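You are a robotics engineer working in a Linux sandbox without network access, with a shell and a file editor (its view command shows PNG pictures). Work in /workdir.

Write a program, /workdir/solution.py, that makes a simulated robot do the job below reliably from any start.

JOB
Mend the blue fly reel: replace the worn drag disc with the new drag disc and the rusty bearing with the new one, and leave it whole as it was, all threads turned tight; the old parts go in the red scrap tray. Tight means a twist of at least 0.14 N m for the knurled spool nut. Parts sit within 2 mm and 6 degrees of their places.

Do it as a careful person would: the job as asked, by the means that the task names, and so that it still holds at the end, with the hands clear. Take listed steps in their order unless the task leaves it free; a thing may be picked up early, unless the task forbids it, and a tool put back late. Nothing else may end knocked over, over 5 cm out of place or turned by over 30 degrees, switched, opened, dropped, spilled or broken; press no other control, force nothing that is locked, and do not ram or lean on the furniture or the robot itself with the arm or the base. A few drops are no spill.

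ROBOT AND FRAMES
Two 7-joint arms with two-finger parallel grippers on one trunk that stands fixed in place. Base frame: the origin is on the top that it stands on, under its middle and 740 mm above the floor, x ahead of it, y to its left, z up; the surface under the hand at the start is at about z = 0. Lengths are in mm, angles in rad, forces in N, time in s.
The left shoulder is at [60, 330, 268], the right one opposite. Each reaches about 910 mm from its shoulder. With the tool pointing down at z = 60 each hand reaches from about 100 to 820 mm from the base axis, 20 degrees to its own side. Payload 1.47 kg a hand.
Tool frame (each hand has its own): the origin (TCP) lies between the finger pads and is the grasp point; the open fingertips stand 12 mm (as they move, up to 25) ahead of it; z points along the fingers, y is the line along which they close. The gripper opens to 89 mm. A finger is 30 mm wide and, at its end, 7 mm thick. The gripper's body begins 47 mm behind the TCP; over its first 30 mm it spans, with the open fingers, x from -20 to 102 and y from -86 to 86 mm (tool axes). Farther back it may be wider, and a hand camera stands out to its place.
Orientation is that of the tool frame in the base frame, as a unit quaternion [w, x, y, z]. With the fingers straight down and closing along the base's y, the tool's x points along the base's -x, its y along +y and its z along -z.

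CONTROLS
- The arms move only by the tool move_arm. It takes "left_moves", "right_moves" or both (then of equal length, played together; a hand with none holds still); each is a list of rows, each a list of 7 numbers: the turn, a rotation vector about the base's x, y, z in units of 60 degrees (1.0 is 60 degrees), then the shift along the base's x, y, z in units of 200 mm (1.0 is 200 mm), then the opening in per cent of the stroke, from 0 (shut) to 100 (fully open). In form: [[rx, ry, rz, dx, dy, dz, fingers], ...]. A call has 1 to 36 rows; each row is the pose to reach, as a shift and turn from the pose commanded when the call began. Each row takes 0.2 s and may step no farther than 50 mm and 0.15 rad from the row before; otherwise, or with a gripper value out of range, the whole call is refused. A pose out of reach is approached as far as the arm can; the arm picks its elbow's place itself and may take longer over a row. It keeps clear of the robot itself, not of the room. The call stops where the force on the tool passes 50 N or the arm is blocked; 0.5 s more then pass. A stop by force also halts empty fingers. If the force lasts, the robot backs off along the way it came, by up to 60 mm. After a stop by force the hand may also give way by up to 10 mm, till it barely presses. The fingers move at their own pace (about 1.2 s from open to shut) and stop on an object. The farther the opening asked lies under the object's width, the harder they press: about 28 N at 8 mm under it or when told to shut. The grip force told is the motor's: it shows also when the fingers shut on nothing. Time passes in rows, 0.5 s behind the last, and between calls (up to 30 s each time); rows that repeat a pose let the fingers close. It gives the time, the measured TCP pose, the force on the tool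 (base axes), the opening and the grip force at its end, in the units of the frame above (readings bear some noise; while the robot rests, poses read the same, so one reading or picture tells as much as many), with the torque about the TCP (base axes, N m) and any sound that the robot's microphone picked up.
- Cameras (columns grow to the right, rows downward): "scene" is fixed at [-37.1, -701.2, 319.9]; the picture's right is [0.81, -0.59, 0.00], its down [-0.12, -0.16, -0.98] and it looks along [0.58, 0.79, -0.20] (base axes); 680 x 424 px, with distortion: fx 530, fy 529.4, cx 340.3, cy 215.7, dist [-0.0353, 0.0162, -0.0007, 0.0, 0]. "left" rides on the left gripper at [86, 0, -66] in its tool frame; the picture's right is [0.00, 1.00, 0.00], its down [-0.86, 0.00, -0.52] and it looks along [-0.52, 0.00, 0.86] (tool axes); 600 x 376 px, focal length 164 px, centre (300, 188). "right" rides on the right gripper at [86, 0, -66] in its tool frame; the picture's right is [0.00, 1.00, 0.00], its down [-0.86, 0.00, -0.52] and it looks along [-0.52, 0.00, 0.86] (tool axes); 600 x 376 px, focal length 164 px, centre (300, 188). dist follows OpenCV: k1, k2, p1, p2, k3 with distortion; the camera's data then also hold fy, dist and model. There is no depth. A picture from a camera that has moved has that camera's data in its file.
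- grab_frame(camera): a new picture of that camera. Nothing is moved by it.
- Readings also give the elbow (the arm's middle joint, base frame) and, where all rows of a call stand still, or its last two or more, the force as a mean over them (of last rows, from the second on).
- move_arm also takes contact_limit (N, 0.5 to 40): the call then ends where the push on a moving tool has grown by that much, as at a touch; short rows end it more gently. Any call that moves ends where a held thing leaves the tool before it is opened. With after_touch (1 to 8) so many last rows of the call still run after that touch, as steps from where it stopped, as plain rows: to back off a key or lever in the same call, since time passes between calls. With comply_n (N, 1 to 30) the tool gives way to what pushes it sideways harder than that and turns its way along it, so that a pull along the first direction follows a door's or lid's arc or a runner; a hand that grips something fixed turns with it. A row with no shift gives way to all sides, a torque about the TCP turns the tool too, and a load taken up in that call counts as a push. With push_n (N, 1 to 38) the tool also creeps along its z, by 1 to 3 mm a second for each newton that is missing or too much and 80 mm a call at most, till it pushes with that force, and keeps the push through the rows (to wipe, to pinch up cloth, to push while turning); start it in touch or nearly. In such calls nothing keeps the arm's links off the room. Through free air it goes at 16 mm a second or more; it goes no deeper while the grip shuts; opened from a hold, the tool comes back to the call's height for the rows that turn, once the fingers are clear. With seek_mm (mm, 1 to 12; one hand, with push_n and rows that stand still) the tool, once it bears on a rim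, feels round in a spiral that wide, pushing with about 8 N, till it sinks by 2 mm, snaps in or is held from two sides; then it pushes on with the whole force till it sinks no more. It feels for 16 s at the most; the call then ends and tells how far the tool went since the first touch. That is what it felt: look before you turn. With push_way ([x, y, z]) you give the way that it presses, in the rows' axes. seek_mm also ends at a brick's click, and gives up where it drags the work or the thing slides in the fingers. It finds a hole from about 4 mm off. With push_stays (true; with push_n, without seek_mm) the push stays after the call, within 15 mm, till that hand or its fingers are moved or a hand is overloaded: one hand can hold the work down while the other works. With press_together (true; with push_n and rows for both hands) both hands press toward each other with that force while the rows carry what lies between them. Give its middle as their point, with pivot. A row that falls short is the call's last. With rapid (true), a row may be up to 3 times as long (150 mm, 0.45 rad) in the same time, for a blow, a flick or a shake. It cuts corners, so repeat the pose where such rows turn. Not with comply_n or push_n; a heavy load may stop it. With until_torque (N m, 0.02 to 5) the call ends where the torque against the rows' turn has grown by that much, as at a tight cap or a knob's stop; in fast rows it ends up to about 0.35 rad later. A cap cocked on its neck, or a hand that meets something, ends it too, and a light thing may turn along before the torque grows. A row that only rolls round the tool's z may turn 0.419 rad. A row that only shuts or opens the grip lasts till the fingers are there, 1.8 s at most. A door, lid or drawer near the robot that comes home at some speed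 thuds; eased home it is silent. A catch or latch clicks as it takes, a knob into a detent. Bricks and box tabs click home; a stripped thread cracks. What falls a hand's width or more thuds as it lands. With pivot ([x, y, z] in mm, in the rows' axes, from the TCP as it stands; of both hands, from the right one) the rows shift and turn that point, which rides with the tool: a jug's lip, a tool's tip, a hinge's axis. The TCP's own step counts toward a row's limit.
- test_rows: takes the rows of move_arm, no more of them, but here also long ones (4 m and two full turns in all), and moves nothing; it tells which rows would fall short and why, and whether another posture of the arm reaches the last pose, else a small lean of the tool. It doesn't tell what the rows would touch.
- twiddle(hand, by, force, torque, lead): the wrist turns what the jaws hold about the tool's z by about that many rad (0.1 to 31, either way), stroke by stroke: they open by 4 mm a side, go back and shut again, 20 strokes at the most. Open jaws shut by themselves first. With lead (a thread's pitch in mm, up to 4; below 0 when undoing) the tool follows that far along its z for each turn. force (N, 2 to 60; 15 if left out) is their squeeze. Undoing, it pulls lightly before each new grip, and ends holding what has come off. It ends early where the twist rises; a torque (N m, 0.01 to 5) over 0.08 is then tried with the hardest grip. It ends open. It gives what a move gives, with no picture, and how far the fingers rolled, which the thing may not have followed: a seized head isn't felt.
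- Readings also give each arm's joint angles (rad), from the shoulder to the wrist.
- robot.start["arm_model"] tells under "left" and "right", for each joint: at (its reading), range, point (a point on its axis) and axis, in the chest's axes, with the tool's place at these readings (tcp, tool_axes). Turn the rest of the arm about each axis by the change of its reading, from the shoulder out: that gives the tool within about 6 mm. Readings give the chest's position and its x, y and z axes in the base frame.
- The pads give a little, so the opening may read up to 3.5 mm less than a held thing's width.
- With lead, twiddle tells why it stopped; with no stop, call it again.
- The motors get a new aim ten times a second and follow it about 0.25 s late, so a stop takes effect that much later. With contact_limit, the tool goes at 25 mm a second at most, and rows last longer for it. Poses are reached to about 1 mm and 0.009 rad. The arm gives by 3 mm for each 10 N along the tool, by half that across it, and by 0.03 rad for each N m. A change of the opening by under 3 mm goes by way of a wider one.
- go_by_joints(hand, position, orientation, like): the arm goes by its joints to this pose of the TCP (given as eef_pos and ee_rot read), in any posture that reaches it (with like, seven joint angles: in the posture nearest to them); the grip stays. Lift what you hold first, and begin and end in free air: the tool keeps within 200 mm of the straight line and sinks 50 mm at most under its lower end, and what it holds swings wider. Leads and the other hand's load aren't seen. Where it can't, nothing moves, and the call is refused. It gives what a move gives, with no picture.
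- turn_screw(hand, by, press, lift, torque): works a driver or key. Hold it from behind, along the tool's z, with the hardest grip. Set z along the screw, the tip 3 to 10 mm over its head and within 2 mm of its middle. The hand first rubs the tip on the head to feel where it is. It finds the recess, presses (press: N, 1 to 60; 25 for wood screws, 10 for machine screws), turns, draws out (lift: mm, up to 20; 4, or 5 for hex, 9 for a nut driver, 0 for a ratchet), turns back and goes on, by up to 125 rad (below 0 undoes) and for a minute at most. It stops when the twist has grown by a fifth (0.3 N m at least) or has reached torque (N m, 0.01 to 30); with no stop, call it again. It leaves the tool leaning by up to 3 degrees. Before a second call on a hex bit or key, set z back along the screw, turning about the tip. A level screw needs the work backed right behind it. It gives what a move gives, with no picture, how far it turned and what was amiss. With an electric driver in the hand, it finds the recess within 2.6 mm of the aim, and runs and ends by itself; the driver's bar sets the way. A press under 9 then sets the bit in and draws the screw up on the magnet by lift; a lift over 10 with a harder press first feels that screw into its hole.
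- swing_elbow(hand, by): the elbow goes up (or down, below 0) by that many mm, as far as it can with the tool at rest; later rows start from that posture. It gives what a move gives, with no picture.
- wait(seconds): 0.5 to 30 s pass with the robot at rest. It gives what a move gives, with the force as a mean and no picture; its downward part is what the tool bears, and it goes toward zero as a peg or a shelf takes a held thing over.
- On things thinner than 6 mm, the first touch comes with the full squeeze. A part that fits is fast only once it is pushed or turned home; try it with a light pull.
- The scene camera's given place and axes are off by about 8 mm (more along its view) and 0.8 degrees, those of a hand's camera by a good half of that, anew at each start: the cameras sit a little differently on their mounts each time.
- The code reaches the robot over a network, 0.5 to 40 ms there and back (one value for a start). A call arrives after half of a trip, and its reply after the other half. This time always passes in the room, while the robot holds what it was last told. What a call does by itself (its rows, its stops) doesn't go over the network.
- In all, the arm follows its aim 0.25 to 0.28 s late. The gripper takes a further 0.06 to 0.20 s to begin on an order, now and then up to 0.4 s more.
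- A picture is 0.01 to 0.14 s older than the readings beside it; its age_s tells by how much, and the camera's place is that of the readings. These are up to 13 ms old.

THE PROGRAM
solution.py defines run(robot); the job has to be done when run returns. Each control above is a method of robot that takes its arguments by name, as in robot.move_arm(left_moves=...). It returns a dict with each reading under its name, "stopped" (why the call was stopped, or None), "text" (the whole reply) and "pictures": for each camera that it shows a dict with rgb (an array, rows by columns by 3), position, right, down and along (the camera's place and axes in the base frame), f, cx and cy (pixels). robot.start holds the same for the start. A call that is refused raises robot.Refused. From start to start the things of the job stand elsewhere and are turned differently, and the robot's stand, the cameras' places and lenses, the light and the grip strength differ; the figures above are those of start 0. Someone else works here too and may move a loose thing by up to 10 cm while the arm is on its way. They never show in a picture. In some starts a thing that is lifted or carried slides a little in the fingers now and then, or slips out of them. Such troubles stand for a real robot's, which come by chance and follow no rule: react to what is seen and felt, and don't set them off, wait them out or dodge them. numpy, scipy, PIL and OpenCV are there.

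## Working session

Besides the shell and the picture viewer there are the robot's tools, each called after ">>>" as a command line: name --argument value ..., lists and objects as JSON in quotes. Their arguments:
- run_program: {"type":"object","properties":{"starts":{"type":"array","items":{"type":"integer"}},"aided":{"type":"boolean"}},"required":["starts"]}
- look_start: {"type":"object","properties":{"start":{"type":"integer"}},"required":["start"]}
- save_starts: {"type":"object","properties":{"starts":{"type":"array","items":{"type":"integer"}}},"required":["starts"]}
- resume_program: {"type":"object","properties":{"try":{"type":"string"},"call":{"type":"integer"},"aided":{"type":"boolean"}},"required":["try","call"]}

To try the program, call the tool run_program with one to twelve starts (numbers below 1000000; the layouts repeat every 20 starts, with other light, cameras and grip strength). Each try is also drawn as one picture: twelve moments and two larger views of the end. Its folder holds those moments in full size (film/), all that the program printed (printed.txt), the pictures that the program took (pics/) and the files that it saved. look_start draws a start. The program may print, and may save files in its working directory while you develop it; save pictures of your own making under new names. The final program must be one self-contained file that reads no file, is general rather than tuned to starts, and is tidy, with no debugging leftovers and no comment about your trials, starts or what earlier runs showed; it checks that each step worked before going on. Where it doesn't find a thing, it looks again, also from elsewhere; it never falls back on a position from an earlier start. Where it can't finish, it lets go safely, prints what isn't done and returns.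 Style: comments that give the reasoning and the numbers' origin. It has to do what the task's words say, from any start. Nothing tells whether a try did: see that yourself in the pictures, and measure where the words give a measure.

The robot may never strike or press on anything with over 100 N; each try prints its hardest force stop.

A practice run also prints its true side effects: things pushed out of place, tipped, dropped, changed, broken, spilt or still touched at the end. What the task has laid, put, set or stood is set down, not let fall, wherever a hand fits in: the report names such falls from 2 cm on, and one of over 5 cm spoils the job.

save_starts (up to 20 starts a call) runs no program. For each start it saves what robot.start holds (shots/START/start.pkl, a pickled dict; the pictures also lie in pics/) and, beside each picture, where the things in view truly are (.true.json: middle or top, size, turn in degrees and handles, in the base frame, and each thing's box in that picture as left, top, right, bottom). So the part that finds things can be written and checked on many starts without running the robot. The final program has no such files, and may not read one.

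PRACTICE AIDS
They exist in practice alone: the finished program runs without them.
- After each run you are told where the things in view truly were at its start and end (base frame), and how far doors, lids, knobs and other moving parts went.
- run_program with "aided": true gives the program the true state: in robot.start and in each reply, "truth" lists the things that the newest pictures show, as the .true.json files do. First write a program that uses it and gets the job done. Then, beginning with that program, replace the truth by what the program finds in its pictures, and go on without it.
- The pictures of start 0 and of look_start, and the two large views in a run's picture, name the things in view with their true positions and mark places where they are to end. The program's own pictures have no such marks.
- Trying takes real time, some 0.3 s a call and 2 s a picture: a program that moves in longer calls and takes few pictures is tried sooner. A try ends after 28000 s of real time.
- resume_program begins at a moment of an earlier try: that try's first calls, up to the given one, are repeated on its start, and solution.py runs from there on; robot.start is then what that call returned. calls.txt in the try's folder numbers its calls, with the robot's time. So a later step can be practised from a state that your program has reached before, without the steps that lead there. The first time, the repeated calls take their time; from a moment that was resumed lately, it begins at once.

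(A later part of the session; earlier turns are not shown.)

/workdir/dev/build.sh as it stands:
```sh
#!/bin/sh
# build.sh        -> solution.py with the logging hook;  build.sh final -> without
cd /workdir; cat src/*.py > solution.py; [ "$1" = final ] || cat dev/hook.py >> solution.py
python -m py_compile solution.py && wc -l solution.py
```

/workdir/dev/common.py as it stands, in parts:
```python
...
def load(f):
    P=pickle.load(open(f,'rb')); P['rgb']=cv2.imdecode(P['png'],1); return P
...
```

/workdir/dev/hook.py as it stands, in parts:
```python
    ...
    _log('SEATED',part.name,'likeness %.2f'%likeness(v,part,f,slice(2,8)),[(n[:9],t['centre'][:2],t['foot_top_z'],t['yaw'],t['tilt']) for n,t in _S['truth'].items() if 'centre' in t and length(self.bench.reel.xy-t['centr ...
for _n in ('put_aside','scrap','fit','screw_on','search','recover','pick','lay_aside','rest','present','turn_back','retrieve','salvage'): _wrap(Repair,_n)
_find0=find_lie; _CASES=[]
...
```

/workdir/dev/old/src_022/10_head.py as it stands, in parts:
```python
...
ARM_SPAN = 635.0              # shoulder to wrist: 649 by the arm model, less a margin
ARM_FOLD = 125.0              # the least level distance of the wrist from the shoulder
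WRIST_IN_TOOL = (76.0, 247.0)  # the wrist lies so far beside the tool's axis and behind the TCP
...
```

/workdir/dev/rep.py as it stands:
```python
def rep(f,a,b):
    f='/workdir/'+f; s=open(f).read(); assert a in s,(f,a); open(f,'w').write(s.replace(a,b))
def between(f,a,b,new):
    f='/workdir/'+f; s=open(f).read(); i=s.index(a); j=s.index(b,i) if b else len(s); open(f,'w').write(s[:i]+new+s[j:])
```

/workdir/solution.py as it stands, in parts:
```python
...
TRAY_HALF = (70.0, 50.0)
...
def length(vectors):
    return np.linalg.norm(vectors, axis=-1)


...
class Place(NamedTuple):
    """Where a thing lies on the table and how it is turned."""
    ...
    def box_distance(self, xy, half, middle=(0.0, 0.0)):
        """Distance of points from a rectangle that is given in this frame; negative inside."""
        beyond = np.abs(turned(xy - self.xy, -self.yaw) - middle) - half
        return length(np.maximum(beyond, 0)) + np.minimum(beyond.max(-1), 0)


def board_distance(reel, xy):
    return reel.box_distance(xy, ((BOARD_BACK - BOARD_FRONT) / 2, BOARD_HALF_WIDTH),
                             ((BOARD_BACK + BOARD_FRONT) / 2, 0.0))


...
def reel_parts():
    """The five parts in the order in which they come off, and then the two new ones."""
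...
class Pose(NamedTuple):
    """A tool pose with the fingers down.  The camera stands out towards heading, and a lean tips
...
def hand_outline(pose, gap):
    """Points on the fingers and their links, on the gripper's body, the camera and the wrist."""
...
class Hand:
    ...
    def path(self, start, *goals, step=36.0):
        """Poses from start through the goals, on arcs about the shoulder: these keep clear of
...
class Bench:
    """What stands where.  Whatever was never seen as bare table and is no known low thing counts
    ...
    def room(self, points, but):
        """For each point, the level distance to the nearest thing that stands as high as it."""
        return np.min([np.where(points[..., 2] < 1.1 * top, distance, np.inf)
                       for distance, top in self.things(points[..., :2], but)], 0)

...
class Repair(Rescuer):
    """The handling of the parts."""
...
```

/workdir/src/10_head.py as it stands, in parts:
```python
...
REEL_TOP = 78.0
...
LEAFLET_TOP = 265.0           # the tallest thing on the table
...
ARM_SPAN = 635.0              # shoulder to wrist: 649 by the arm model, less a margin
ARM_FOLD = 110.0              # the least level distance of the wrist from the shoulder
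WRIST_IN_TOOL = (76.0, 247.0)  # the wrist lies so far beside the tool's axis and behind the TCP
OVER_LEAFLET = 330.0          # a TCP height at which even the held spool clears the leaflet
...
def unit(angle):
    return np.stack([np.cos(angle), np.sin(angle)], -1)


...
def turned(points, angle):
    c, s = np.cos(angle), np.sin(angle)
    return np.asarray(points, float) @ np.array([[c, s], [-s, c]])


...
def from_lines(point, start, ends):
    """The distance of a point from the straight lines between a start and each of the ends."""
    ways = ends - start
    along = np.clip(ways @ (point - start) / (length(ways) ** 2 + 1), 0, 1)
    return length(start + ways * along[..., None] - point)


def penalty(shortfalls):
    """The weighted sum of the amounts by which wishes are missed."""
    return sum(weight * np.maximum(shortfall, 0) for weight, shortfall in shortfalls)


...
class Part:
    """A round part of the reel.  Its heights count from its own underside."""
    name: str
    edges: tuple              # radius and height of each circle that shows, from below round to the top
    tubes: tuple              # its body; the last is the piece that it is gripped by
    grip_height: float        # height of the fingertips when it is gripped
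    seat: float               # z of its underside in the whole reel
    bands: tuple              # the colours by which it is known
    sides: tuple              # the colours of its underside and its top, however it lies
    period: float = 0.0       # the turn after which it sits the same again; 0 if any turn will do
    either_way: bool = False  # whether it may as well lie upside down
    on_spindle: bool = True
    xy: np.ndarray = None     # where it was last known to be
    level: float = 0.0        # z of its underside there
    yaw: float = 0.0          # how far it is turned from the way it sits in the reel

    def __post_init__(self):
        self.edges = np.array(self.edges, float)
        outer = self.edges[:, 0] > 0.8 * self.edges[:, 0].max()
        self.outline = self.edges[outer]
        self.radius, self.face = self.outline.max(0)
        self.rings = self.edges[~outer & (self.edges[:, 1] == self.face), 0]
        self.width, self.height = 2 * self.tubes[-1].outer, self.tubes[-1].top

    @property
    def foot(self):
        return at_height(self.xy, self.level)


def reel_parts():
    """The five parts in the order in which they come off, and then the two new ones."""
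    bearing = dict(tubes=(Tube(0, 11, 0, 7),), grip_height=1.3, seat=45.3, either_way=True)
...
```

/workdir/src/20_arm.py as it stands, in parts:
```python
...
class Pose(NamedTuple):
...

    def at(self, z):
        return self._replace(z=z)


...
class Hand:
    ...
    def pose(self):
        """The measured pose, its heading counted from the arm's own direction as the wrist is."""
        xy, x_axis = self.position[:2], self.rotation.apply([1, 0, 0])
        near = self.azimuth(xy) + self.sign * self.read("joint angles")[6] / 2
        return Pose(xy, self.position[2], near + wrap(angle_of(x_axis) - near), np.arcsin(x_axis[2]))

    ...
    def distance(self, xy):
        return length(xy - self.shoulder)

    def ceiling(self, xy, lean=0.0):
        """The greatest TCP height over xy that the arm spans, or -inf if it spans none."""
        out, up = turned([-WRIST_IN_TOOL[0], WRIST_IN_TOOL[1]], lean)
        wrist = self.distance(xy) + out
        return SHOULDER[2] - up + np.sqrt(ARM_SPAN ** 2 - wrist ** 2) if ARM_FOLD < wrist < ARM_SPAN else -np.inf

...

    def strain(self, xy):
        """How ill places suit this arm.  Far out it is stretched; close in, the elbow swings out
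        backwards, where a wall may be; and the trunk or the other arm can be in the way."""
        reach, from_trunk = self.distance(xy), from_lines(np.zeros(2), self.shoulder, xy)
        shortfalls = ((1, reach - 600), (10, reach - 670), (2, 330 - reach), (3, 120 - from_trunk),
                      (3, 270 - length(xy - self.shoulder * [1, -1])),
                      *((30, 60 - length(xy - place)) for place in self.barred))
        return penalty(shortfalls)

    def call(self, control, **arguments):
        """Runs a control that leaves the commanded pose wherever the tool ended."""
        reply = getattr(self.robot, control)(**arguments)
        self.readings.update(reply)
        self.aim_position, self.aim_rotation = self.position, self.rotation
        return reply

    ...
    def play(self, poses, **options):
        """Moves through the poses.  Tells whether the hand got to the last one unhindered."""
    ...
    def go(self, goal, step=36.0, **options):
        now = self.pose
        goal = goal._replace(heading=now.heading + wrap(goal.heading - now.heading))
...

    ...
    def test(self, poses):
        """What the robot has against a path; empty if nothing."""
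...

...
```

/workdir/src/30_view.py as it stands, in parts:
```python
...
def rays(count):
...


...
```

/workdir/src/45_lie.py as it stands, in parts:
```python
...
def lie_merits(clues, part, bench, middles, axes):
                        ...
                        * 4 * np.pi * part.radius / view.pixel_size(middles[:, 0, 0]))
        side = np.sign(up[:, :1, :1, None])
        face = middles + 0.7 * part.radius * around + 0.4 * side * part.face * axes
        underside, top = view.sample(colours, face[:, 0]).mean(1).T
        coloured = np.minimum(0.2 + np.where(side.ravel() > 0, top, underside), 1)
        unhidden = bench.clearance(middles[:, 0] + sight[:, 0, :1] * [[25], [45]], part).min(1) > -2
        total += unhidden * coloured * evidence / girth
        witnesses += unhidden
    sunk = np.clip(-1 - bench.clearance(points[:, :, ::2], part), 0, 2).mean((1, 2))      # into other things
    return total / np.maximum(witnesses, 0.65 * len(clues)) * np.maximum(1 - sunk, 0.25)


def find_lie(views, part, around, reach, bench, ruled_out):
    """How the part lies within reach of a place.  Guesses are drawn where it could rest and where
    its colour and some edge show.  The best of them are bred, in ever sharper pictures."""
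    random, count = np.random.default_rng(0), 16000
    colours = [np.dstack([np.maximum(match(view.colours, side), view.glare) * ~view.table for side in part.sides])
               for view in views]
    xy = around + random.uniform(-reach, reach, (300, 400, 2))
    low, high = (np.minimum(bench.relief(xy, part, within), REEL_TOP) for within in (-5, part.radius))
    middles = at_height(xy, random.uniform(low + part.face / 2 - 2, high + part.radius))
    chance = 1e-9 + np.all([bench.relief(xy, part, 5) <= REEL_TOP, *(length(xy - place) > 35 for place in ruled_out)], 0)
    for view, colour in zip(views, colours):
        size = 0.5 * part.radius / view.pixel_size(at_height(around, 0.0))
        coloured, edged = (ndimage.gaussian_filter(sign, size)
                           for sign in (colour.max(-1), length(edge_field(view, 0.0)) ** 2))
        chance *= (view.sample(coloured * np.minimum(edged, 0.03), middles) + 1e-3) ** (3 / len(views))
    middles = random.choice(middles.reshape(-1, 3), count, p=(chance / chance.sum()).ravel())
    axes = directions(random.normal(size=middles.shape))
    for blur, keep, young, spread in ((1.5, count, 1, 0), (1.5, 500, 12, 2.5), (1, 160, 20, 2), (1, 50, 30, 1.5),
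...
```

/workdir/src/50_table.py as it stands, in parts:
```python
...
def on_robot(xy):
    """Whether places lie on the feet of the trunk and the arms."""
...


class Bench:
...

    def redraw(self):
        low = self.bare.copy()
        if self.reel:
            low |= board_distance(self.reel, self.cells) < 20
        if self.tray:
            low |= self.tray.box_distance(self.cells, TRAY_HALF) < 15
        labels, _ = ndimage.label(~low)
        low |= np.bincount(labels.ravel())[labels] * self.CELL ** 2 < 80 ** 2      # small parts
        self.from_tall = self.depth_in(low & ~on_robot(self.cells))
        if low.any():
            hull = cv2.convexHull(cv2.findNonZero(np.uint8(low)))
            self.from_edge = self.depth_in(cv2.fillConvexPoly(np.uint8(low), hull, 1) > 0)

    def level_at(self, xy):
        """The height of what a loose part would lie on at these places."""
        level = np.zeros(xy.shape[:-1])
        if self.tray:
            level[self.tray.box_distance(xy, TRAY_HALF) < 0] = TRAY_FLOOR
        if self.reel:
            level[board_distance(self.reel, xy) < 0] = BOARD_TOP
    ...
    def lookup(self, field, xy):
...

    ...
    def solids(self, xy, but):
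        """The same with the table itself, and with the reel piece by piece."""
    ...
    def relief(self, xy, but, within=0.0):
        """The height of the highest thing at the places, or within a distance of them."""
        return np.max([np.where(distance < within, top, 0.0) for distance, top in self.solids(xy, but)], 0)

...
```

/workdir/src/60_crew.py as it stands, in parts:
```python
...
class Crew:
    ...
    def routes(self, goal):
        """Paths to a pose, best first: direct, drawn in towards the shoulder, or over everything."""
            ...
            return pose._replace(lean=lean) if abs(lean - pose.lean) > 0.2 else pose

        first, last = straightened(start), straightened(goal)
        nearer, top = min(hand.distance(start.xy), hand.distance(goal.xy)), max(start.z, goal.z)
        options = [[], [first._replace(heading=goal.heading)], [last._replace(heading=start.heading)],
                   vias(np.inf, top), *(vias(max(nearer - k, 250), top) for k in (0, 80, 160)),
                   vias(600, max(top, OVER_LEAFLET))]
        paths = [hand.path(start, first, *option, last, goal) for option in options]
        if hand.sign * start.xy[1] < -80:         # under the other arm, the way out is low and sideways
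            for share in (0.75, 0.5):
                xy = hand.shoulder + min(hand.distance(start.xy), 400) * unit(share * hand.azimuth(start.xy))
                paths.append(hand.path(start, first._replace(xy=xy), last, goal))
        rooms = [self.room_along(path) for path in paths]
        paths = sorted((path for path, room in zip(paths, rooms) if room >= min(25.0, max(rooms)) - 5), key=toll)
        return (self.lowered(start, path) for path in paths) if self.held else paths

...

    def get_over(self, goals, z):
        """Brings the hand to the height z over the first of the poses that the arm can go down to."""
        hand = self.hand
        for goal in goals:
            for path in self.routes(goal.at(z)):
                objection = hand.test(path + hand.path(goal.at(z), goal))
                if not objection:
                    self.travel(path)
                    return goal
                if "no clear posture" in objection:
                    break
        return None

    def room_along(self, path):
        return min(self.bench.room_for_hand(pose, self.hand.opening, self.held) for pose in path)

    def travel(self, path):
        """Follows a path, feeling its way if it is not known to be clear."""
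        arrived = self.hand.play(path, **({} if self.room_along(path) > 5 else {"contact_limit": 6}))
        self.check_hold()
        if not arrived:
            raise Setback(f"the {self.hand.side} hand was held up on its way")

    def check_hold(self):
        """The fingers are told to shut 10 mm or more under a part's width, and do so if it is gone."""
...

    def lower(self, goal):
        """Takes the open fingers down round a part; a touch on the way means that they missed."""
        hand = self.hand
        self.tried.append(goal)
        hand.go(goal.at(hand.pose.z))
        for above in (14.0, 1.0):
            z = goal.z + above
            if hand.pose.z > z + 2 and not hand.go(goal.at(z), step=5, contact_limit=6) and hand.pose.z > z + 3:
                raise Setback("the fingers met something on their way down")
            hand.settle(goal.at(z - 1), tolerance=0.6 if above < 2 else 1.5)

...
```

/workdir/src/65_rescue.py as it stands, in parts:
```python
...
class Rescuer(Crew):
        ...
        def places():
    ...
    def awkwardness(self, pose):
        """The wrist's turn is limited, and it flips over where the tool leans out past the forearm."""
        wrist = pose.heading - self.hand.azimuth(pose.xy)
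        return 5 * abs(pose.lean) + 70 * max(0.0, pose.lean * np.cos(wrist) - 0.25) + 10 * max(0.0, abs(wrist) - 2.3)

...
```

```bash
cd /workdir; dev/rl 025.126 | tail -22; dev/sg 025_start126 900 930 200 | tail -16; grep -B3 "held up" runs/025_start126/log.txt | grep " \. " | cut -c1-420 | head -8;  dev/rl 025.115 | tail -14|head -9
```

```text
703  L 21 n6 m 0.06 [169.5,50.6,26.1] tilt 133 dir 89 TRUE [-10,-62,6] t180 err 214.3
709 !! salvage ('the right hand was held up on its way')
748  L 22 n6 m 0.11 [478,-570.9,17.5] tilt 128 dir -149 TRUE [-10,-62,6] t180 err 704.4
752  L 23 n1 m 0.35 [561.6,-798,63.2] tilt 86 dir -163 TRUE [-10,-62,6] t180 err 932.1
757  L 24 n1 m 0.19 [552.4,-618.9,96.5] tilt 75 dir 1 TRUE [-10,-62,6] t180 err 799.6
762  L 25 n1 m 0.48 [558.3,-399.7,73.7] tilt 79 dir -16 TRUE [-10,-62,6] t180 err 668.6
766  L 26 n1 m 0.43 [483,-604.8,17.8] tilt 130 dir -24 TRUE [-10,-62,6] t180 err 736.2
770  L 27 n1 m 0.15 [162.7,-249.1,25.2] tilt 177 dir -49 TRUE [-10,-62,6] t180 err 255.2
777  L 28 n1 m 0.33 [-12.4,-66.8,8.7] tilt 22 dir -82 TRUE [-10,-62,6] t180 err 9.4
781  L 29 n1 m 0.41 [167.9,45,29.4] tilt 62 dir -90 TRUE [-10,-62,6] t180 err 207.2
787  L 30 n1 m 0.35 [566.7,-357.2,84.9] tilt 99 dir 179 TRUE [-10,-62,6] t180 err 648.9
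826  L 31 n6 m 0.10 [476.6,-570.2,18.2] tilt 132 dir -144 TRUE [-10,-62,6] t180 err 703.2
830  L 32 n1 m 0.39 [559.6,-790.6,38.1] tilt 91 dir 16 TRUE [-10,-62,6] t180 err 926.9
835  L 33 n1 m 0.19 [561.5,-627.2,63.9] tilt 74 dir -0 TRUE [-10,-62,6] t180 err 808.8
840  L 34 n1 m 0.48 [557.4,-402.5,72.6] tilt 81 dir -16 TRUE [-10,-62,6] t180 err 669.1
844  L 35 n1 m 0.44 [483.9,-604.9,18.3] tilt 131 dir -23 TRUE [-10,-62,6] t180 err 737
848  L 36 n1 m 0.15 [167,-259.3,29] tilt 167 dir 134 TRUE [-10,-62,6] t180 err 264.7
854  L 37 n1 m 0.47 [219.4,99.8,68.1] tilt 156 dir 73 TRUE [-10,-62,6] t180 err 288.1
858  L 38 n1 m 0.37 [263.4,139.6,51] tilt 122 dir 34 TRUE [-10,-62,6] t180 err 346
864  L 39 n1 m 0.41 [567.9,-401,105] tilt 109 dir -176 TRUE [-10,-62,6] t180 err 673.8
891  L 40 n6 m 0.15 [217.2,104.1,51.4] tilt 0 dir -56 TRUE [-10,-62,6] t180 err 285.8
924  L 41 n6 m 0.13 [476.6,-570,23.2] tilt 122 dir -0 TRUE [-10,-62,6] t180 err 706.1
[900 1767]   . r n20 [399.5, -450, 499.4] h-118 F [0.3, 0.2, -0.1] g 88.5  
[901 1771]   . r n20 [491.1, -596.4, 152.8] h-180 F [0.4, 0.1, 0.8] g 88.5  
[902 1772]   . r n2 [500.1, -601.9, 119.3] h-180 F [0.2, 0.5, -0.9] g 88.5  
[906 1776]   . r n11 [450.6, -649.5, 122] h-120 F [1, 0.2, -0.5] g 88.5  
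[910 1780]   . r n11 [472.3, -591.3, 121.5] h-60 F [0.1, -0.8, 0.4] g 88.5  
[914 1784]   . r n11 [418.4, -606.5, 121.2] h-0 F [-0.1, -0.6, -0.7] g 88.5  
[918 1788]   . r n9 [461.1, -608, 120.2] h45 F [-0.1, -0.1, 0.5] g 88.5  
[922 1792]   . r n13 [465.4, -553.4, 120.1] h120 F [-0.5, 0.1, -0.3] g 88.5  
[924 1793] LIE clutch plate case 41 n6 at [484, -605] merit 0.13 [476.6, -570, 23.2] tilt 122 dir -0 TRUE [-10, -62, 6] t180 err 706.1 cpu 9
[925 1803]   . r n1 contact=20 [465.3, -552.8, 120.8] h120 F [-1, -0.2, -0.2] g 88.5  
[926 1804]   . r n1 [465.3, -552.5, 120.9] h120 F [-0.1, 0.3, -0.1] g 88.5  
[928 1807]   . r n16 [453.3, -841.6, 121.2] h75 F [-0.3, 0, -0.2] g 88.5  STOP 16: the force on the tool passed its limit at 50 N (the readings are from after the stop) stops so far: 1, the hardest at
[928 1807] !! retrieve Setback('the right hand was held up on its way')
[928 1807] !! recover Setback('the right hand was held up on its way')
[928 1807] REST right
[930 1812]   . r n20 [381.4, -487.7, 499] h43 F [1.2, -0.3, 1] g 88.5   stops so far: 1, the hardest at 50 N
[708 1444]   . move_arm r right_m=20 contact=6 [492.0, -144.4, 329.9] h151 F [-0.8, -0.3, -0.3] g 88.5 el [139.0, -379.0, 549.0] j [-1.2, 0.3, 1.8, -2.0] 
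[709 1450]   . move_arm r right_m=20 contact=6 [527.0, -253.1, 330.3] h125 F [-3.6, -0.7, -0.9] g 88.5 el [122.0, -396.0, 550.0] j [-1.4, 0.3, 1.7, -1.8] stopped in row 5 (right hand): the force on the tool changed by as much as was asked; the commanded pose now lies on the row's line, as far along as the tool got
[712 1452]   . move_arm r right_m=20 contact=6 [528.9, -251.1, 341.4] h125 F [-0.4, -1.0, 0.2] g 88.6 el [119.0, -400.0, 550.0] j [-1.4, 0.3, 1.8, -1.8] stopped in row 2 (right hand): the force on the tool changed by as much as was asked; the commanded pose now lies on the row's line, as far along as the tool got
[715 1455]   . move_arm r right_m=20 contact=6 [529.4, -251.0, 361.1] h126 F [-4.1, -1.4, 1.4] g 88.4 el [124.0, -388.0, 551.0] j [-1.4, 0.3, 1.8, -1.8] stopped in row 2 (right hand): the force on the tool changed by as much as was asked; the commanded pose now lies on the row's line, as far along as the tool got
[791 1592]   . move_arm r right_m=20 [398.2, -452.1, 500.1] h-119 F [-0.6, 0.0, -1.0] g 88.3 el [48.0, -313.0, 565.0] j [-0.6, -0.2, 0.2, 1.7] 
[792 1596]   . move_arm r right_m=20 [488.6, -594.9, 152.4] h-180 F [0.2, -0.6, -0.2] g 88.3 el [145.0, -395.0, 547.0] j [-0.7, 0.2, 0.2, 2.6] 
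[793 1598]   . move_arm r right_m=2 [503.8, -606.8, 136.0] h180 F [-1.4, 1.0, 21.3] g 84.7 el [161.0, -406.0, 540.0] j [-0.7, 0.3, 0.2, 2.7] 
[795 1600]   . move_arm r right_m=1 contact=20 [504.4, -606.4, 134.7] h180 F [-2.8, 0.2, 19.5] g 84.1 el [160.0, -409.0, 538.0] j [-0.8, 0.3, 0.2, 2.6] 
1283 GRIP #0 m -42 (best -42) [328.4,-40.6,43.4] h68 rel 21 lean 0 -> -44 w28 clear 2.7
1285 !! salvage ('met something on their way down')
1313  L 48 n6 m 0.10 [323.8,-48.1,29.7] tilt 37 dir -112 TRUE [-408,572,-726] t90 err 1221.2
1317  L 49 n1 m 0.54 [352.5,-90,62.4] tilt 80 dir 6 TRUE [-408,572,-726] t90 err 1280
1322  L 50 n1 m 0.58 [354.2,-101.5,60] tilt 90 dir -1 TRUE [-408,572,-726] t90 err 1285.6
1326  L 51 n1 m 0.55 [353.6,-100.9,65.4] tilt 79 dir 0 TRUE [-408,572,-726] t90 err 1288.2
1330  L 52 n1 m 0.44 [356.5,-118.3,62] tilt 103 dir -10 TRUE [-408,572,-726] t90 err 1297
1334  L 53 n1 m 0.34 [362.3,-94.9,62.5] tilt 123 dir 1 TRUE [-408,572,-726] t90 err 1288.4
1339  L 54 n1 m 0.18 [503.7,-261,94.6] tilt 77 dir -2 TRUE [-408,572,-726] t90 err 1482.9
```

View /workdir/runs/025_start126/map.png

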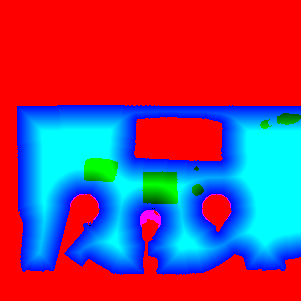

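```bash
cd /workdir; cat > /tmp/blobs.py <<'E'
import sys,glob,pickle,json
sys.path.insert(0,'/workdir')
from solution import *
for d in sorted(glob.glob('runs/02[35]_start*')):
    fs=sorted(glob.glob(d+'/state*.pkl'))
    if not fs: continue
    s=pickle.load(open(fs[0],'rb'))
    b=Bench(reel_parts()); b.bare=np.unpackbits(s['bare'])[:b.bare.size].reshape(b.bare.shape)>0
    b.reel=Place(*s['reel']); b.tray=Place(*s['tray'])
    low=b.bare|(board_distance(b.reel,b.cells)<20)|(b.tray.box_distance(b.cells,TRAY_HALF)<15)
    lab,n=ndimage.label(~low); out=[]
    for k in range(1,n+1):
        m=lab==k; a=np.sqrt(m.sum())*5
        if a<80:
            c=b.cells[m]; dd=min(length(c-p['xy']).min() for p in s['parts'][5:])
            out.append(('P%d'%a) if dd<10 else '%d@%d,%d'%(a,*c.mean(0)))
    print(d[5:],' '.join(out))
E
python /tmp/blobs.py | cut -c1-200; python - <<'E'
import json,glob
for f in sorted(glob.glob('/workdir/shots/*/pics/*.true.json'))[:60]:
    t=json.load(open(f)); t=t if isinstance(t,list) else t.get('things',t)
    if 'scene' in f: print(f.split('/')[3],[(x['name'][:7],x.get('centre'),x.get('size')) for x in t if 'bottle' in x['name']])
E
```

```text
023_start100 P53 P16 5@425,220 15@452,217
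023_start101 7@-7,55 43@46,-2 P50 P18 7@307,385 7@327,385 5@360,210
023_start102 P23 5@30,40 30@46,-4 5@35,35 P51 7@590,-282
023_start103 10@-18,51 P54 5@10,-50 10@25,-42 5@35,-35 29@51,-7 P25 11@275,385
023_start104 7@7,-40 5@15,-45 47@43,-6 P14 P49 5@460,320
023_start105 45@52,-7 P48 P16 32@403,374
023_start106 7@-12,-55 24@47,-7 5@40,25 P52 5@135,290 7@195,322 5@200,335 13@245,335 P18 12@267,160
023_start107 5@70,255 25@107,155 5@110,-270 5@135,-335 7@280,117 P51 P14
023_start108 5@15,45 7@22,40 41@46,-3 P49 P18 5@410,205 78@596,-683
023_start109 5@85,10 20@109,153 5@115,200 5@160,95 5@175,95 P49 P37
023_start110 5@10,-55 5@10,45 40@39,-2 P18 P47 5@610,-335
023_start118 P57 41@39,-16 11@23,38 P5 31@298,425 13@350,320 24@534,-478
025_start111 43@42,-10 12@24,46 5@35,35 P21 24@344,436 P54
025_start112 5@-5,50 5@20,45 42@49,-3 5@35,35 P49 P24 13@365,165
025_start113 5@-40,-35 8@0,-50 43@44,-8 5@25,40 P18 P52 12@369,64 67@593,-700
025_start114 5@10,-50 40@46,-5 5@25,45 P48 13@290,315 7@295,377 15@322,385 P20 5@365,385 12@382,380 5@620,-265
025_start115 5@5,-45 7@17,50 48@47,3 13@340,195 8@345,260 P48 P18
025_start116 5@-80,-45 7@-72,-40 5@-25,-75 5@15,-45 5@15,55 47@46,-1 5@25,50 P43 P18
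025_start117 18@-16,-70 45@39,-9 P51 P18 30@403,432
025_start119 7@-32,-35 39@46,-7 5@30,35 P15 P46 61@591,-707
025_start122 P25 5@25,-45 5@25,45 5@30,40 34@43,-1 8@60,-10 P55 10@322,115
025_start123 P54 P27 5@195,380 10@217,385 20@255,381 5@300,375 5@385,-280
025_start126 5@25,-40 17@39,-26 7@60,-22 5@60,-10 5@70,-750 5@80,-750 5@90,-750 5@115,-750 5@125,-750 P52 5@135,-750 5@145,-750 5@155,-750 7@175,257 8@175,285 P24 7@267,335 5@360,-390
025_start138 P53 5@20,-45 32@46,-8 5@30,45 8@38,38 P18 38@270,394 5@380,-295 5@385,-305 5@405,-315 5@410,-320
0 []
1 []
10 []
11 []
12 []
13 []
14 [('reel oi', [578.0, -520.0, 48.0], [32.0, 32.0, 95.0])]
15 []
16 []
17 []
19 []
2 [('reel oi', [528.0, -620.0, 48.0], [32.0, 32.0, 95.0]), ('reel cl', [548.0, -710.0, 70.0], [50.0, 50.0, 140.0])]
3 [('reel oi', [478.0, -520.0, 48.0], [32.0, 32.0, 95.0])]
4 []
5 []
6 [('reel cl', [498.0, -660.0, 70.0], [50.0, 50.0, 140.0]), ('reel oi', [478.0, -570.0, 48.0], [32.0, 32.0, 95.0])]
7 []
8 [('reel oi', [578.0, -620.0, 48.0], [32.0, 32.0, 95.0]), ('reel cl', [598.0, -710.0, 70.0], [50.0, 50.0, 140.0])]
9 []
```

```bash
cd /workdir; cp -r src dev/old/src_025; python - <<'E'
import sys; sys.path.insert(0,'dev')
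from rep import *
rep('src/10_head.py','ARM_FOLD = 110.0 ','ARM_FOLD = 125.0 ')
between('src/50_table.py','    def redraw(self):','        self.from_tall = self.depth_in','''    def redraw(self):
        """A patch that has not shown as table is low if it is a mere speck, or if it is small and
        at a known thing, which shades and hides it.  One that stands alone may be a bottle."""
        away = np.full(self.bare.shape, np.inf)
        if self.reel:
            away = board_distance(self.reel, self.cells) - 20
        if self.tray:
            away = np.minimum(away, self.tray.box_distance(self.cells, TRAY_HALF) - 15)
        labels, _ = ndimage.label(~self.bare & (away >= 0))
        sizes = self.CELL * np.sqrt(np.bincount(labels.ravel()))[labels]

        def patches_at(region):
            return np.isin(labels, labels[region]) & (sizes < 80)

        for part in self.parts:
            if part.xy is not None:
                self.bare |= patches_at(length(self.cells - part.xy) < part.radius)
        low = self.bare | (away < 0) | (sizes < 17) | patches_at((away < 15) | on_robot(self.cells))
''')
rep('src/50_table.py','''        """The height of the highest thing at the places, or within a distance of them."""
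        return np.max([np.where(distance < within, top, 0.0) for distance, top in self.solids(xy, but)], 0)''',
'''        """The height of what a part could rest on at the places, or within a distance of them."""
        return np.max([top * (distance < within) for distance, top in self.solids(xy, but) if top < LEAFLET_TOP], 0)''')
rep('src/45_lie.py','(np.minimum(bench.relief(xy, part, within), REEL_TOP) for','(bench.relief(xy, part, within) for')
rep('src/45_lie.py','''    chance = 1e-9 + np.all([bench.relief(xy, part, 5) <= REEL_TOP, *(length(xy - place) > 35 for place in ruled_out)], 0)''',
'''    chance = 1e-9 + np.all([bench.lookup(bench.from_tall, xy) > 0,
                            *(length(xy - place) > 35 for place in ruled_out)], 0)''')
rep('src/45_lie.py','''    sunk = np.clip(-1 - bench.clearance(points[:, :, ::2], part), 0, 2).mean((1, 2))      # into other things
    return total / np.maximum(witnesses, 0.65 * len(clues)) * np.maximum(1 - sunk, 0.25)''',
'''    # The part is neither sunk into other things nor afloat in the air.
    clearance = bench.clearance(points[:, :, ::2], part)
    sunk, afloat = np.clip(-1 - clearance, 0, 2).mean((1, 2)), np.maximum(clearance.min((1, 2)) - 5, 0) / 10
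    return total / np.maximum(witnesses, 0.65 * len(clues)) * np.maximum(1 - sunk - afloat, 0.25)''')
# arm
between('src/20_arm.py','    def strain(self, xy):','    def call(','''    def crowding(self, xy):
        """How much the trunk and the other arm are in the way of this one reaching to places."""
        from_trunk, from_other = from_lines(np.zeros(2), self.shoulder, xy), length(xy - self.shoulder * [1, -1])
        return penalty(((3, 120 - from_trunk), (3, 270 - from_other)))

    def strain(self, xy):
        """How ill places suit this arm.  Far out it is stretched; close in, the elbow swings out
        backwards, where a wall may be."""
        reach = self.distance(xy)
        return self.crowding(xy) + penalty(((1, reach - 600), (10, reach - 670), (2, 330 - reach),
                                            *((30, 60 - length(xy - place)) for place in self.barred)))

''')
rep('src/20_arm.py','''    def at(self, z):
        return self._replace(z=z)
''','''    @property
    def wrist(self):
        return self.xy + turned(WRIST_IN_TOOL, self.lean)[0] * unit(self.heading)

    def at(self, z):
        return self._replace(z=z)
''')
rep('src/20_arm.py','turned([-WRIST_IN_TOOL[0], WRIST_IN_TOOL[1]], lean)','turned(WRIST_IN_TOOL, lean)')
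rep('src/10_head.py',"WRIST_IN_TOOL = (76.0, 247.0)  # the wrist lies so far beside the tool's axis and behind the TCP","WRIST_IN_TOOL = (-76.0, 247.0)      # from the TCP to the wrist: towards the camera, and back")
rep('src/65_rescue.py','''        return 5 * abs(pose.lean) + 70 * max(0.0, pose.lean * np.cos(wrist) - 0.25) + 10 * max(0.0, abs(wrist) - 2.3)''',
'''        return penalty(((5, abs(pose.lean)), (70, pose.lean * np.cos(wrist) - 0.25), (10, abs(wrist) - 2.3),
                        (0.15, self.hand.crowding(pose.wrist)), (0.3, self.hand.distance(pose.wrist) - 550)))''')
rep('src/65_rescue.py','''        """The wrist's turn is limited, and it flips over where the tool leans out past the forearm."""''',
'''        """The wrist's turn and reach are limited, and it flips over where the tool leans out past
        the forearm."""''')
rep('src/60_crew.py','{"contact_limit": 6}','{"contact_limit": 10}')
rep('src/60_crew.py','hand.go(goal.at(z), step=5, contact_limit=6)','hand.go(goal.at(z), step=3, contact_limit=6)')
between('src/60_crew.py','        if hand.sign * start.xy[1] < -80:','        rooms = ','')
between('src/60_crew.py','    def get_over(','    def room_along','''    def get_over(self, goals, z, backed_out=False):
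        """Brings the hand to the height z over the first of the poses that the arm can go down to."""
        hand = self.hand
        for goal in goals:
            for path in self.routes(goal.at(z)):
                objection = hand.test(path + hand.path(goal.at(z), goal))
                if not objection:
                    self.travel(path)
                    return goal
                if "no clear posture" in objection:
                    break
            if not backed_out and ("(row 1:" in objection or "(row 2:" in objection):
                self.back_out()
                return self.get_over(goals, z, backed_out=True)
        return None

    def back_out(self):
        """If even the first step falls short, the arm is hemmed in by the robot itself or is at
        its joints' ends.  It shifts to where it is freer, and stands upright there."""
        hand, start = self.hand, self.hand.pose
        ends = [start._replace(xy=start.xy + way, z=max(start.z, self.travel_height))
                for way in (*140 * rays(8), *70 * rays(8))]
        for end in sorted(ends, key=lambda end: hand.strain(end.xy) + hand.crowding(end.wrist)):
            upright = end._replace(lean=self.held_lean if self.held else 0.0)
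            path = hand.path(start, end, upright, step=20)
            if self.room_along(path[2:]) > 10 and not hand.test(hand.path(end, upright)):
                hand.play(path, contact_limit=10)
                return self.check_hold()

''')
E
dev/build.sh; cat dev/resume.sh; sed -n 1,3p runs/025_start112/calls.txt; ls runs/025_start112/*.pkl | grep -v /v | tr '\n' ' '
```

```text
1875 solution.py
#!/bin/sh
# resume.sh runs/xxx/stateNNNN.pkl  -> solution.py that starts from that saved state (resume_program at call NNNN)
cd /workdir; dev/build.sh
cat >> solution.py <<EOF
import base64 as _b64
_ST=_pk.loads(_b64.b64decode("$(base64 -w0 $1)"))
def _survey(self):
    b=self.bench
    for p,d in zip(b.parts,_ST['parts']):
        for k in ('on_spindle','xy','level','yaw'): setattr(p,k,d[k])
    b.reel=Place(*_ST['reel']); b.tray=Place(*_ST['tray']); b.bare=np.unpackbits(_ST['bare'])[:b.bare.size].reshape(b.bare.shape)>0
    for h,m in zip(self.hands,_ST['mounts']):
        h.mount=m; h.opening=h.gap
        if h.side==_ST['side']: self.hand=h
    self.handle=_ST['handle']; self.nut_threaded=_ST['nut']; self.look()
Repair.survey=_survey
Repair.steps=lambda s:_steps0(s)[_ST['step']:]
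_run1=run
def run(robot):
    robot.start.update(robot.wait(seconds=0.5)); robot.start['pictures']={}; _S['calls']=_ST['calls']+1
    _run1(robot)
EOF
1 3.9 s move_arm
2 5.4 s move_arm
3 5.5 s test_rows
runs/025_start112/cases.pkl runs/025_start112/lost0079.pkl runs/025_start112/lost0174.pkl runs/025_start112/lost0288.pkl runs/025_start112/lost0625.pkl runs/025_start112/lost0664.pkl runs/025_start112/lost0703.pkl runs/025_start112/lost0742.pkl runs/025_start112/lost0781.pkl runs/025_start112/state0042.pkl runs/025_start112/state0062.pkl runs/025_start112/state0150.pkl runs/025_start112/state0270.pkl 
```

```bash
cd /workdir; dev/resume.sh runs/025_start112/lost0625.pkl; echo 'Repair.steps=lambda s:[]' >> solution.py; for s in 113 114 116 138 123; do ls runs/025_start$s/*.pkl | grep -v '/v\|cases' | sed 's/.*\///' | tr '\n' ' '; echo; done
```

```text
1875 solution.py
lost0126.pkl lost0269.pkl lost0433.pkl lost0559.pkl lost0682.pkl lost0807.pkl lost0851.pkl lost2194.pkl lost2323.pkl lost2452.pkl lost2581.pkl lost2710.pkl state0044.pkl state0064.pkl state0080.pkl state0107.pkl state0246.pkl state0409.pkl state0663.pkl state0786.pkl state0833.pkl 
lost0189.pkl lost0553.pkl lost0828.pkl lost1103.pkl lost1378.pkl lost1653.pkl state0043.pkl state0069.pkl state0090.pkl state0120.pkl state0136.pkl state0162.pkl 
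lost0059.pkl lost0217.pkl lost1054.pkl lost1291.pkl lost1528.pkl lost1765.pkl lost2002.pkl state0043.pkl state0178.pkl state0200.pkl 
lost0124.pkl lost0179.pkl lost0309.pkl lost0403.pkl lost1807.pkl lost1994.pkl lost2181.pkl lost2368.pkl state0046.pkl state0073.pkl state0097.pkl state0153.pkl state0280.pkl 
state0048.pkl state0074.pkl state0099.pkl 
```

>>> resume_program --try "025_start112" --call 338 --aided true

```text
start 112: the program ran to its end; ended at 726 s after 176 calls; force stops 0; side effects: none; picture: runs/026_start112/film.png
truly, at the start (base frame, mm): new drag disc middle [199.0, -222.0, 5.0], turned -25.0 degrees; new bearing middle [347.0, -189.0, 4.0], turned 65.0 degrees; reel spool middle [248.0, -50.0, 52.0], turned -90.0 degrees; knurled spool nut middle [248.0, -50.0, 72.0], turned -90.0 degrees; red scrap tray top [348.0, 250.0, 4.0], turned -93.0 degrees; reel leaflet middle [554.0, -131.0, 133.0], turned -91.0 degrees; scrap tray middle [348.0, 250.0, 11.0], turned -93.0 degrees
truly, at the end (base frame, mm): new drag disc middle [199.0, -222.0, 5.0], turned -25.0 degrees; clutch plate middle [142.0, -70.0, 6.0], turned 3.0 degrees; new bearing middle [347.0, -189.0, 4.0], turned 65.0 degrees; reel spool middle [250.0, 113.0, 24.0], turned -95.0 degrees; knurled spool nut middle [150.0, 81.0, 6.0], turned -47.0 degrees; worn drag disc middle [248.0, -50.0, 30.0], turned -90.0 degrees; rusty bearing middle [346.0, 216.0, 8.0], turned -118.0 degrees; red scrap tray top [348.0, 250.0, 4.0], turned -93.0 degrees; scrap tray middle [348.0, 250.0, 11.0], turned -93.0 degrees; reel leaflet middle [554.0, -131.0, 133.0], turned -91.0 degrees
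The reel is mended and the old parts are in the tray.
The hand could not be cleared: the left hand cannot get to [419. 298.].
```

```bash
cd /workdir; grep -v "sees" runs/026_start112/log.txt | sed -E 's/left hand would fall short: //; s/(, [0-9]+){3,}(, [0-9]+)/..\2/; s/the arm would //; s/of the arm reaches the last pose//' | cut -c1-170 | head -32 | tail -24
```

```text
[635 712]   test  2.., 30 (row 1: meet the other arm; short by 0.0 mm and 0.087 rad; another posture )
[636 712]   test  2.., 30 (row 1: meet the other arm; short by 0.0 mm and 0.087 rad; another posture )
[637 712]   test  2.., 30 (row 1: meet the other arm; short by 0.0 mm and 0.087 rad; another posture )
[638 712]   test  2.., 30 (row 1: meet the other arm; short by 0.0 mm and 0.087 rad; another posture )
[639 712]   test  2.., 30 (row 1: meet the other arm; short by 0.0 mm and 0.087 rad; another posture )
[640 712]   test  2.., 30 (row 1: meet the other arm; short by 0.0 mm and 0.087 rad; another posture )
[641 712]   test  2.., 30 (row 1: meet the other arm; short by 0.0 mm and 0.087 rad; another posture )
[642 712]   test  2.., 30 (row 1: meet the other arm; short by 0.0 mm and 0.087 rad; another posture )
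[643 712]   test  2.., 30 (row 1: meet the other arm; short by 0.0 mm and 0.087 rad; another posture )
[644 712]   test  2.., 30 (row 1: meet the other arm; short by 0.0 mm and 0.087 rad; another posture )
[645 712]   test row 1.., 13 (row 1: meet the other arm; short by 0.0 mm and 0.087 rad; another posture )
[646 712]   test  2.., 30 (row 1: meet the other arm; short by 0.0 mm and 0.087 rad; another posture )
[647 712]   test  2.., 30 (row 1: meet the other arm; short by 0.0 mm and 0.087 rad; another posture )
[648 712]   test  2.., 30 (row 1: meet the other arm; short by 0.0 mm and 0.087 rad; another posture )
[649 712]   test  2.., 30 (row 1: meet the other arm; short by 0.0 mm and 0.087 rad; another posture )
[650 712]   test  2.., 30 (row 1: meet the other arm; short by 0.0 mm and 0.087 rad; another posture )
[651 712]   test  2.., 30 (row 1: meet the other arm; short by 0.0 mm and 0.087 rad; another posture )
[652 712]   test  2.., 30 (row 1: meet the other arm; short by 0.0 mm and 0.087 rad; another posture )
[653 712]   test  2.., 30 (row 1: meet the other arm; short by 0.0 mm and 0.087 rad; another posture )
[654 712]   test  2.., 30 (row 1: meet the other arm; short by 0.0 mm and 0.087 rad; another posture )
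[655 712]   test  2.., 30 (row 1: meet the other arm; short by 0.0 mm and 0.087 rad; another posture )
[656 712]   test  2.., 30 (row 1: meet the other arm; short by 0.0 mm and 0.087 rad; another posture )
[657 712]   test row 1.., 12 (row 1: meet the other arm; short by 0.0 mm and 0.087 rad; another posture )
[658 712]   test  2.., 30 (row 1: meet the other arm; short by 0.0 mm and 0.087 rad; another posture )
```

```bash
cd /workdir; grep -v "sees" runs/026_start112/log.txt | sed -E 's/^\[[0-9 ]*\]//; s/.*\(row/(row/; s/the arm would //; s/of the arm reaches the last pose//' | cut -c1-170 | uniq -c | head -20; cat > /tmp/t.py <<'E'
import sys,pickle; sys.path.insert(0,'/workdir')
from solution import *
s=pickle.load(open('runs/025_start112/lost0625.pkl','rb'))
b=Bench(reel_parts()); b.bare=np.unpackbits(s['bare'])[:b.bare.size].reshape(b.bare.shape)>0
b.reel=Place(*s['reel']); b.tray=Place(*s['tray'])
for p,d in zip(b.parts,s['parts']): p.__dict__.update(d)
b.redraw()
pose=Pose(np.array([107.,-94]),120,np.radians(37),np.radians(66))
o=hand_outline(pose,89); r=b.room(o,[]); print(r.min(),o[r.argmin()], pose.wrist)
E
python /tmp/t.py
```

```text
      1  PIC v001 _survey 
      1  REST left
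    173 (row 1: meet the other arm; short by 0.0 mm and 0.087 rad; another posture )
      1  !! rest Setback('the left hand cannot get to [419. 298.]')
      1  END cpu 10
-5.0 [ 18.59061558 -52.31151527 140.26597158] [ -97.89609991 -248.40028594]
```

```bash
cd /workdir; python - <<'E'
import sys; sys.path.insert(0,'dev')
from rep import *
between('src/60_crew.py','''        ends = [start._replace(xy=start.xy + way''','    def room_along','''        rated = []
        for way in (*140 * rays(12), *70 * rays(12)):
            end = start._replace(xy=start.xy + way, z=max(start.z, self.travel_height))
            path = hand.path(start, end, end._replace(lean=self.held_lean if self.held else 0.0), step=20)
            room = min(self.room_along(path[2:]), 20)
            if room > min(self.room_along([start]) - 20, 5):
                rated.append((10 * room - hand.strain(end.xy) - hand.crowding(end.wrist), path))
        for _, path in sorted(rated, key=lambda pair: -pair[0]):
            if f"{len(path)} (row" not in hand.test(path):        # only the last row has to be in reach
                hand.play(path, contact_limit=10)
                return self.check_hold()

''')
E
dev/resume.sh runs/025_start112/lost0625.pkl; echo 'Repair.steps=lambda s:[]' >> solution.py; sed -i "s/'retrieve','salvage')/'retrieve','salvage','back_out')/" dev/hook.py solution.py
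```

```text
1878 solution.py
```

>>> resume_program --try "025_start112" --call 338 --aided true

```text
start 112: the program ran to its end; ended at 728 s after 15 calls; force stops 0; side effects: none; picture: runs/027_start112/film.png
truly, at the start (base frame, mm): new drag disc middle [199.0, -222.0, 5.0], turned -25.0 degrees; new bearing middle [347.0, -189.0, 4.0], turned 65.0 degrees; reel spool middle [248.0, -50.0, 52.0], turned -90.0 degrees; knurled spool nut middle [248.0, -50.0, 72.0], turned -90.0 degrees; red scrap tray top [348.0, 250.0, 4.0], turned -93.0 degrees; reel leaflet middle [554.0, -131.0, 133.0], turned -91.0 degrees; scrap tray middle [348.0, 250.0, 11.0], turned -93.0 degrees
truly, at the end (base frame, mm): new drag disc middle [199.0, -222.0, 5.0], turned -25.0 degrees; clutch plate middle [142.0, -70.0, 6.0], turned 3.0 degrees; new bearing middle [347.0, -189.0, 4.0], turned 65.0 degrees; reel spool middle [250.0, 113.0, 24.0], turned -95.0 degrees; knurled spool nut middle [150.0, 81.0, 6.0], turned -47.0 degrees; worn drag disc middle [248.0, -50.0, 30.0], turned -90.0 degrees; rusty bearing middle [346.0, 216.0, 8.0], turned -118.0 degrees; red scrap tray top [348.0, 250.0, 4.0], turned -93.0 degrees
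The reel is mended and the old parts are in the tray.
```

```bash
cd /workdir; cat > dev/ul <<'E'
#!/bin/sh
grep -v "sees" runs/$1/log.txt | sed -E 's/^\[[0-9 ]*\]//; s/.*, ([0-9]+ \(row)/..\1/; s/the arm would //; s/of the arm reaches the last pose//; s/move_arm //; s/\.0\b//g' | cut -c1-${2:-150} | uniq -c | head -${3:-24}
E
chmod +x dev/ul; dev/ul 027_start112
```

```text
      1  PIC v001 _survey 
      1  REST left
      5 ..30 (row 1: meet the other arm; short by 0 mm and 0.087 rad; another posture )
      1  BACK_OUT left
      1 ..18 (row 1: meet the other arm; short by 8 mm and 0 rad; another posture )
      1 ..14 (row 1: meet the other arm; short by 9 mm and 0 rad; another posture )
      1    . l left_mo=18 contact=10 [177.1, 27.4, 121] h36 F [0.1, 0.1, 0] g 88.9 el [62, 376, 558] j [1.4, -0.3, -0.2, 1.9] 
      1    . l left_mo=18 [418.8, 297.2, 501.6] h-5 F [-0.1, 0.4, 0] g 88.9 el [76, 429, 550] j [1.3, -0.4, -0.8, 0.3] 
      1    . go_by_joints l positio=3 orienta=4 like=7 [418.4, 297.5, 501.5] h-6 F [-0.5, 0.4, 0.6] g 88.9 el [44, 332, 566] j [0.1, -0.2, 0, -0] 
      1  END cpu 2
```

```bash
cd /workdir; dev/resume.sh runs/025_start116/lost1054.pkl; echo 'Repair.steps=lambda s:[]' >> solution.py
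```

```text
1878 solution.py
```

>>> resume_program --try "025_start116" --call 294

```text
start 116: the program ran to its end; ended at 647 s after 16 calls; force stops 0; side effects: none; picture: runs/028_start116/film.png
truly, at the start (base frame, mm): new drag disc middle [259.0, -218.0, 5.0], turned 1.0 degrees; new bearing middle [447.0, -222.0, 4.0], turned 113.0 degrees; reel spool middle [298.0, -50.0, 52.0], turned -90.0 degrees; knurled spool nut middle [298.0, -50.0, 72.0], turned -90.0 degrees; red scrap tray top [398.0, 250.0, 4.0], turned -93.0 degrees; scrap tray middle [398.0, 250.0, 11.0], turned -93.0 degrees; reel leaflet middle [606.0, -21.0, 133.0], turned -88.0 degrees
truly, at the end (base frame, mm): new drag disc middle [259.0, -218.0, 5.0], turned 1.0 degrees; clutch plate middle [298.0, -50.0, 40.0], turned -90.0 degrees; new bearing middle [447.0, -222.0, 4.0], turned 113.0 degrees; reel spool middle [159.0, -62.0, 24.0], turned -90.0 degrees; knurled spool nut middle [303.0, 70.0, 6.0], turned 171.0 degrees; worn drag disc middle [298.0, -50.0, 30.0], turned -90.0 degrees; rusty bearing middle [332.0, -185.0, 4.0], turned 95.0 degrees; red scrap tray top [398.0, 250.0, 4.0], turned -93.0 degrees
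The reel is mended and the old parts are in the tray.
```

```bash
cd /workdir; dev/ul 028_start116; dev/resume.sh runs/025_start123/state0099.pkl; cat >> solution.py <<'E'
Repair.steps=lambda s:[]
_sv=Repair.survey
def _s2(s):
    _ST['side']='left'; _sv(s); s.held=s.old_bearing; s.hang=27; s.old_bearing.on_spindle=False; s.hand.opening=12
Repair.survey=_s2
E
```

```text
      1  PIC v001 _survey 
      1  REST left
      5 ..30 (row 2: joint 4 at its end (1 is at the shoulder); short by 1 mm and 0.07 rad; another posture )
      1  BACK_OUT left
      1 ..15 (row 2: joint 4 at its end (1 is at the shoulder); short by 4 mm and 0 rad; another posture )
      1    . l left_mo=11 contact=10 [376.7, -180.2, 112.8] h-120 F [-0.4, 0.2, 0.7] g 88.2 el [147, 150, 489] j [1.2, 0.6, -0.2, -1.2] 
      1 ..14 (row 11: the arm is stretched; short by 9 mm and 0 rad; another posture )
      1 ..14 (row 11: the arm is stretched; short by 8 mm and 0 rad; another posture )
      1    . l left_mo=20 [337.5, 100.4, 502.2] h-80 F [0.4, -0.4, -0.1] g 88.2 el [63, 356, 564] j [1.1, -0.2, -0.3, -0.6] 
      1    . l left_mo=13 [419.4, 295.1, 499.7] h-5 F [-0.2, 0.5, 0.3] g 88.2 el [51, 368, 563] j [0.7, -0.3, -0.5, 0.1] 
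      1  END cpu 2
1878 solution.py
```

>>> resume_program --try "025_start123" --call 122

```text
start 123: the program ran to its end; ended at 495 s after 22 calls; force stops 0; side effects: none; picture: runs/029_start123/film.png
truly, at the start (base frame, mm): new drag disc middle [19.0, -103.0, 5.0], turned -53.0 degrees; new bearing middle [57.0, -206.0, 4.0], turned -110.0 degrees; reel spool middle [148.0, 0.0, 52.0], turned -90.0 degrees; knurled spool nut middle [148.0, 0.0, 72.0], turned -90.0 degrees; red scrap tray top [248.0, 300.0, 4.0], turned -93.0 degrees; reel leaflet middle [416.0, -17.0, 133.0], turned -101.0 degrees; scrap tray middle [248.0, 300.0, 11.0], turned -93.0 degrees
truly, at the end (base frame, mm): new drag disc middle [19.0, -103.0, 5.0], turned -53.0 degrees; clutch plate middle [148.0, 0.0, 40.0], turned -90.0 degrees; new bearing middle [57.0, -206.0, 4.0], turned -110.0 degrees; reel spool middle [260.0, 152.0, 24.0], turned -90.0 degrees; knurled spool nut middle [179.0, -140.0, 6.0], turned -30.0 degrees; worn drag disc middle [148.0, 0.0, 30.0], turned -90.0 degrees; rusty bearing middle [220.0, -120.0, 4.0], turned -150.0 degrees; red scrap tray top [248.0, 300.0, 4.0], turned -93.0 degrees
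The reel is mended and the old parts are in the tray.
```

```bash
cd /workdir; dev/ul 029_start123
```

```text
      1  PIC v001 _survey 
      1  LAY_ASIDE left
      3 ..2 (row 1: meet the robot's body; short by 14 mm and 0 rad; another posture )
      1    test left hand would fall short: row 1 (row 1: meet the robot's body; short by 14 mm and 0 rad; another posture )
      1  BACK_OUT left
      1    . l left_mo=10 contact=10 [324.2, 394.3, 113.7] h-39 F [0.1, -0.3, 0.4] g 21 el [-36, 289, 547] j [-0.4, -0.5, 0.1, -1] 
      1    . l left_mo=20 [322.5, 394.5, 329.7] h-39 F [-0.2, 0.7, 0.5] g 21 el [-80, 270, 524] j [-0.4, -0.7, 0.1, -1] 
      1    . l left_mo=20 [391.6, 178.4, 329.8] h-55 F [-0.4, 0.3, -0.1] g 21 el [-20, 289, 550] j [-0.2, -0.5, 0.5, -0.7] 
      1    . l left_mo=20 [260, -86.2, 329.4] h-72 F [0, 0.8, -0.7] g 21 el [44, 284, 562] j [-0, -0.1, 1.1, -0.2] 
      1    . l left_mo=20 [221.6, -119.6, 60.6] h-75 F [-0.7, -0.6, -0.2] g 21 el [196, 237, 514] j [0.4, 0.5, 0.9, 0.3] 
      1    . l left_mo=1 [220.5, -120.7, 39.1] h-75 F [0.5, 0, 0] g 21 el [202, 225, 505] j [0.4, 0.5, 0.8, 0.3] 
      1    . l left_mo=2 contact=4 [220.2, -120.3, 32.9] h-75 F [-0.2, 0.3, -0.5] g 21 el [209, 222, 505] j [0.4, 0.5, 0.8, 0.3] 
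      1    . l left_mo=18 contact=3 [220.3, -119.7, 27] h-75 F [-0.1, -0.1, 1] g 21 el [206, 222, 502] j [0.4, 0.5, 0.8, 0.4] stopped in row 7 (left hand): th
      1    . l left_mo=1 [220.3, -119.7, 27] h-75 F [0.6, -0.4, 0.3] g 28.4 el [206, 222, 502] j [0.4, 0.5, 0.8, 0.4] 
      1    . l left_mo=9 contact=20 [219.6, -119.8, 111] h-75 F [0.4, 0, 0.1] g 28.4 el [165, 257, 538] j [0.3, 0.3, 1, 0.2] 
      1  REST left
      1    . l left_mo=20 [364, 138.4, 501] h-34 F [0.8, 0.4, -0.1] g 28.4 el [27, 301, 564] j [-0.1, -0.3, 0.5, -0.2] 
      1    . l left_mo=7 [416.9, 297.5, 499.5] h-5 F [0.1, -0.1, -0.2] g 28.4 el [42, 310, 564] j [-0.3, -0.3, 0.3, -0.1] 
      1  END cpu 2
```

```bash
cd /workdir; python - <<'E'
import sys; sys.path.insert(0,'dev')
from rep import *
rep('src/60_crew.py','''        paths = sorted((path for path, room in zip(paths, rooms) if room >= min(25.0, max(rooms)) - 5), key=toll)
''','''        enough = min(10 if self.held else 20, max(rooms) - 5)       # a part is better not carried high
        paths = sorted((path for path, room in zip(paths, rooms) if room >= enough), key=toll)
''')
E
dev/build.sh; cp -r src dev/old/src_030
```

```text
1879 solution.py
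```

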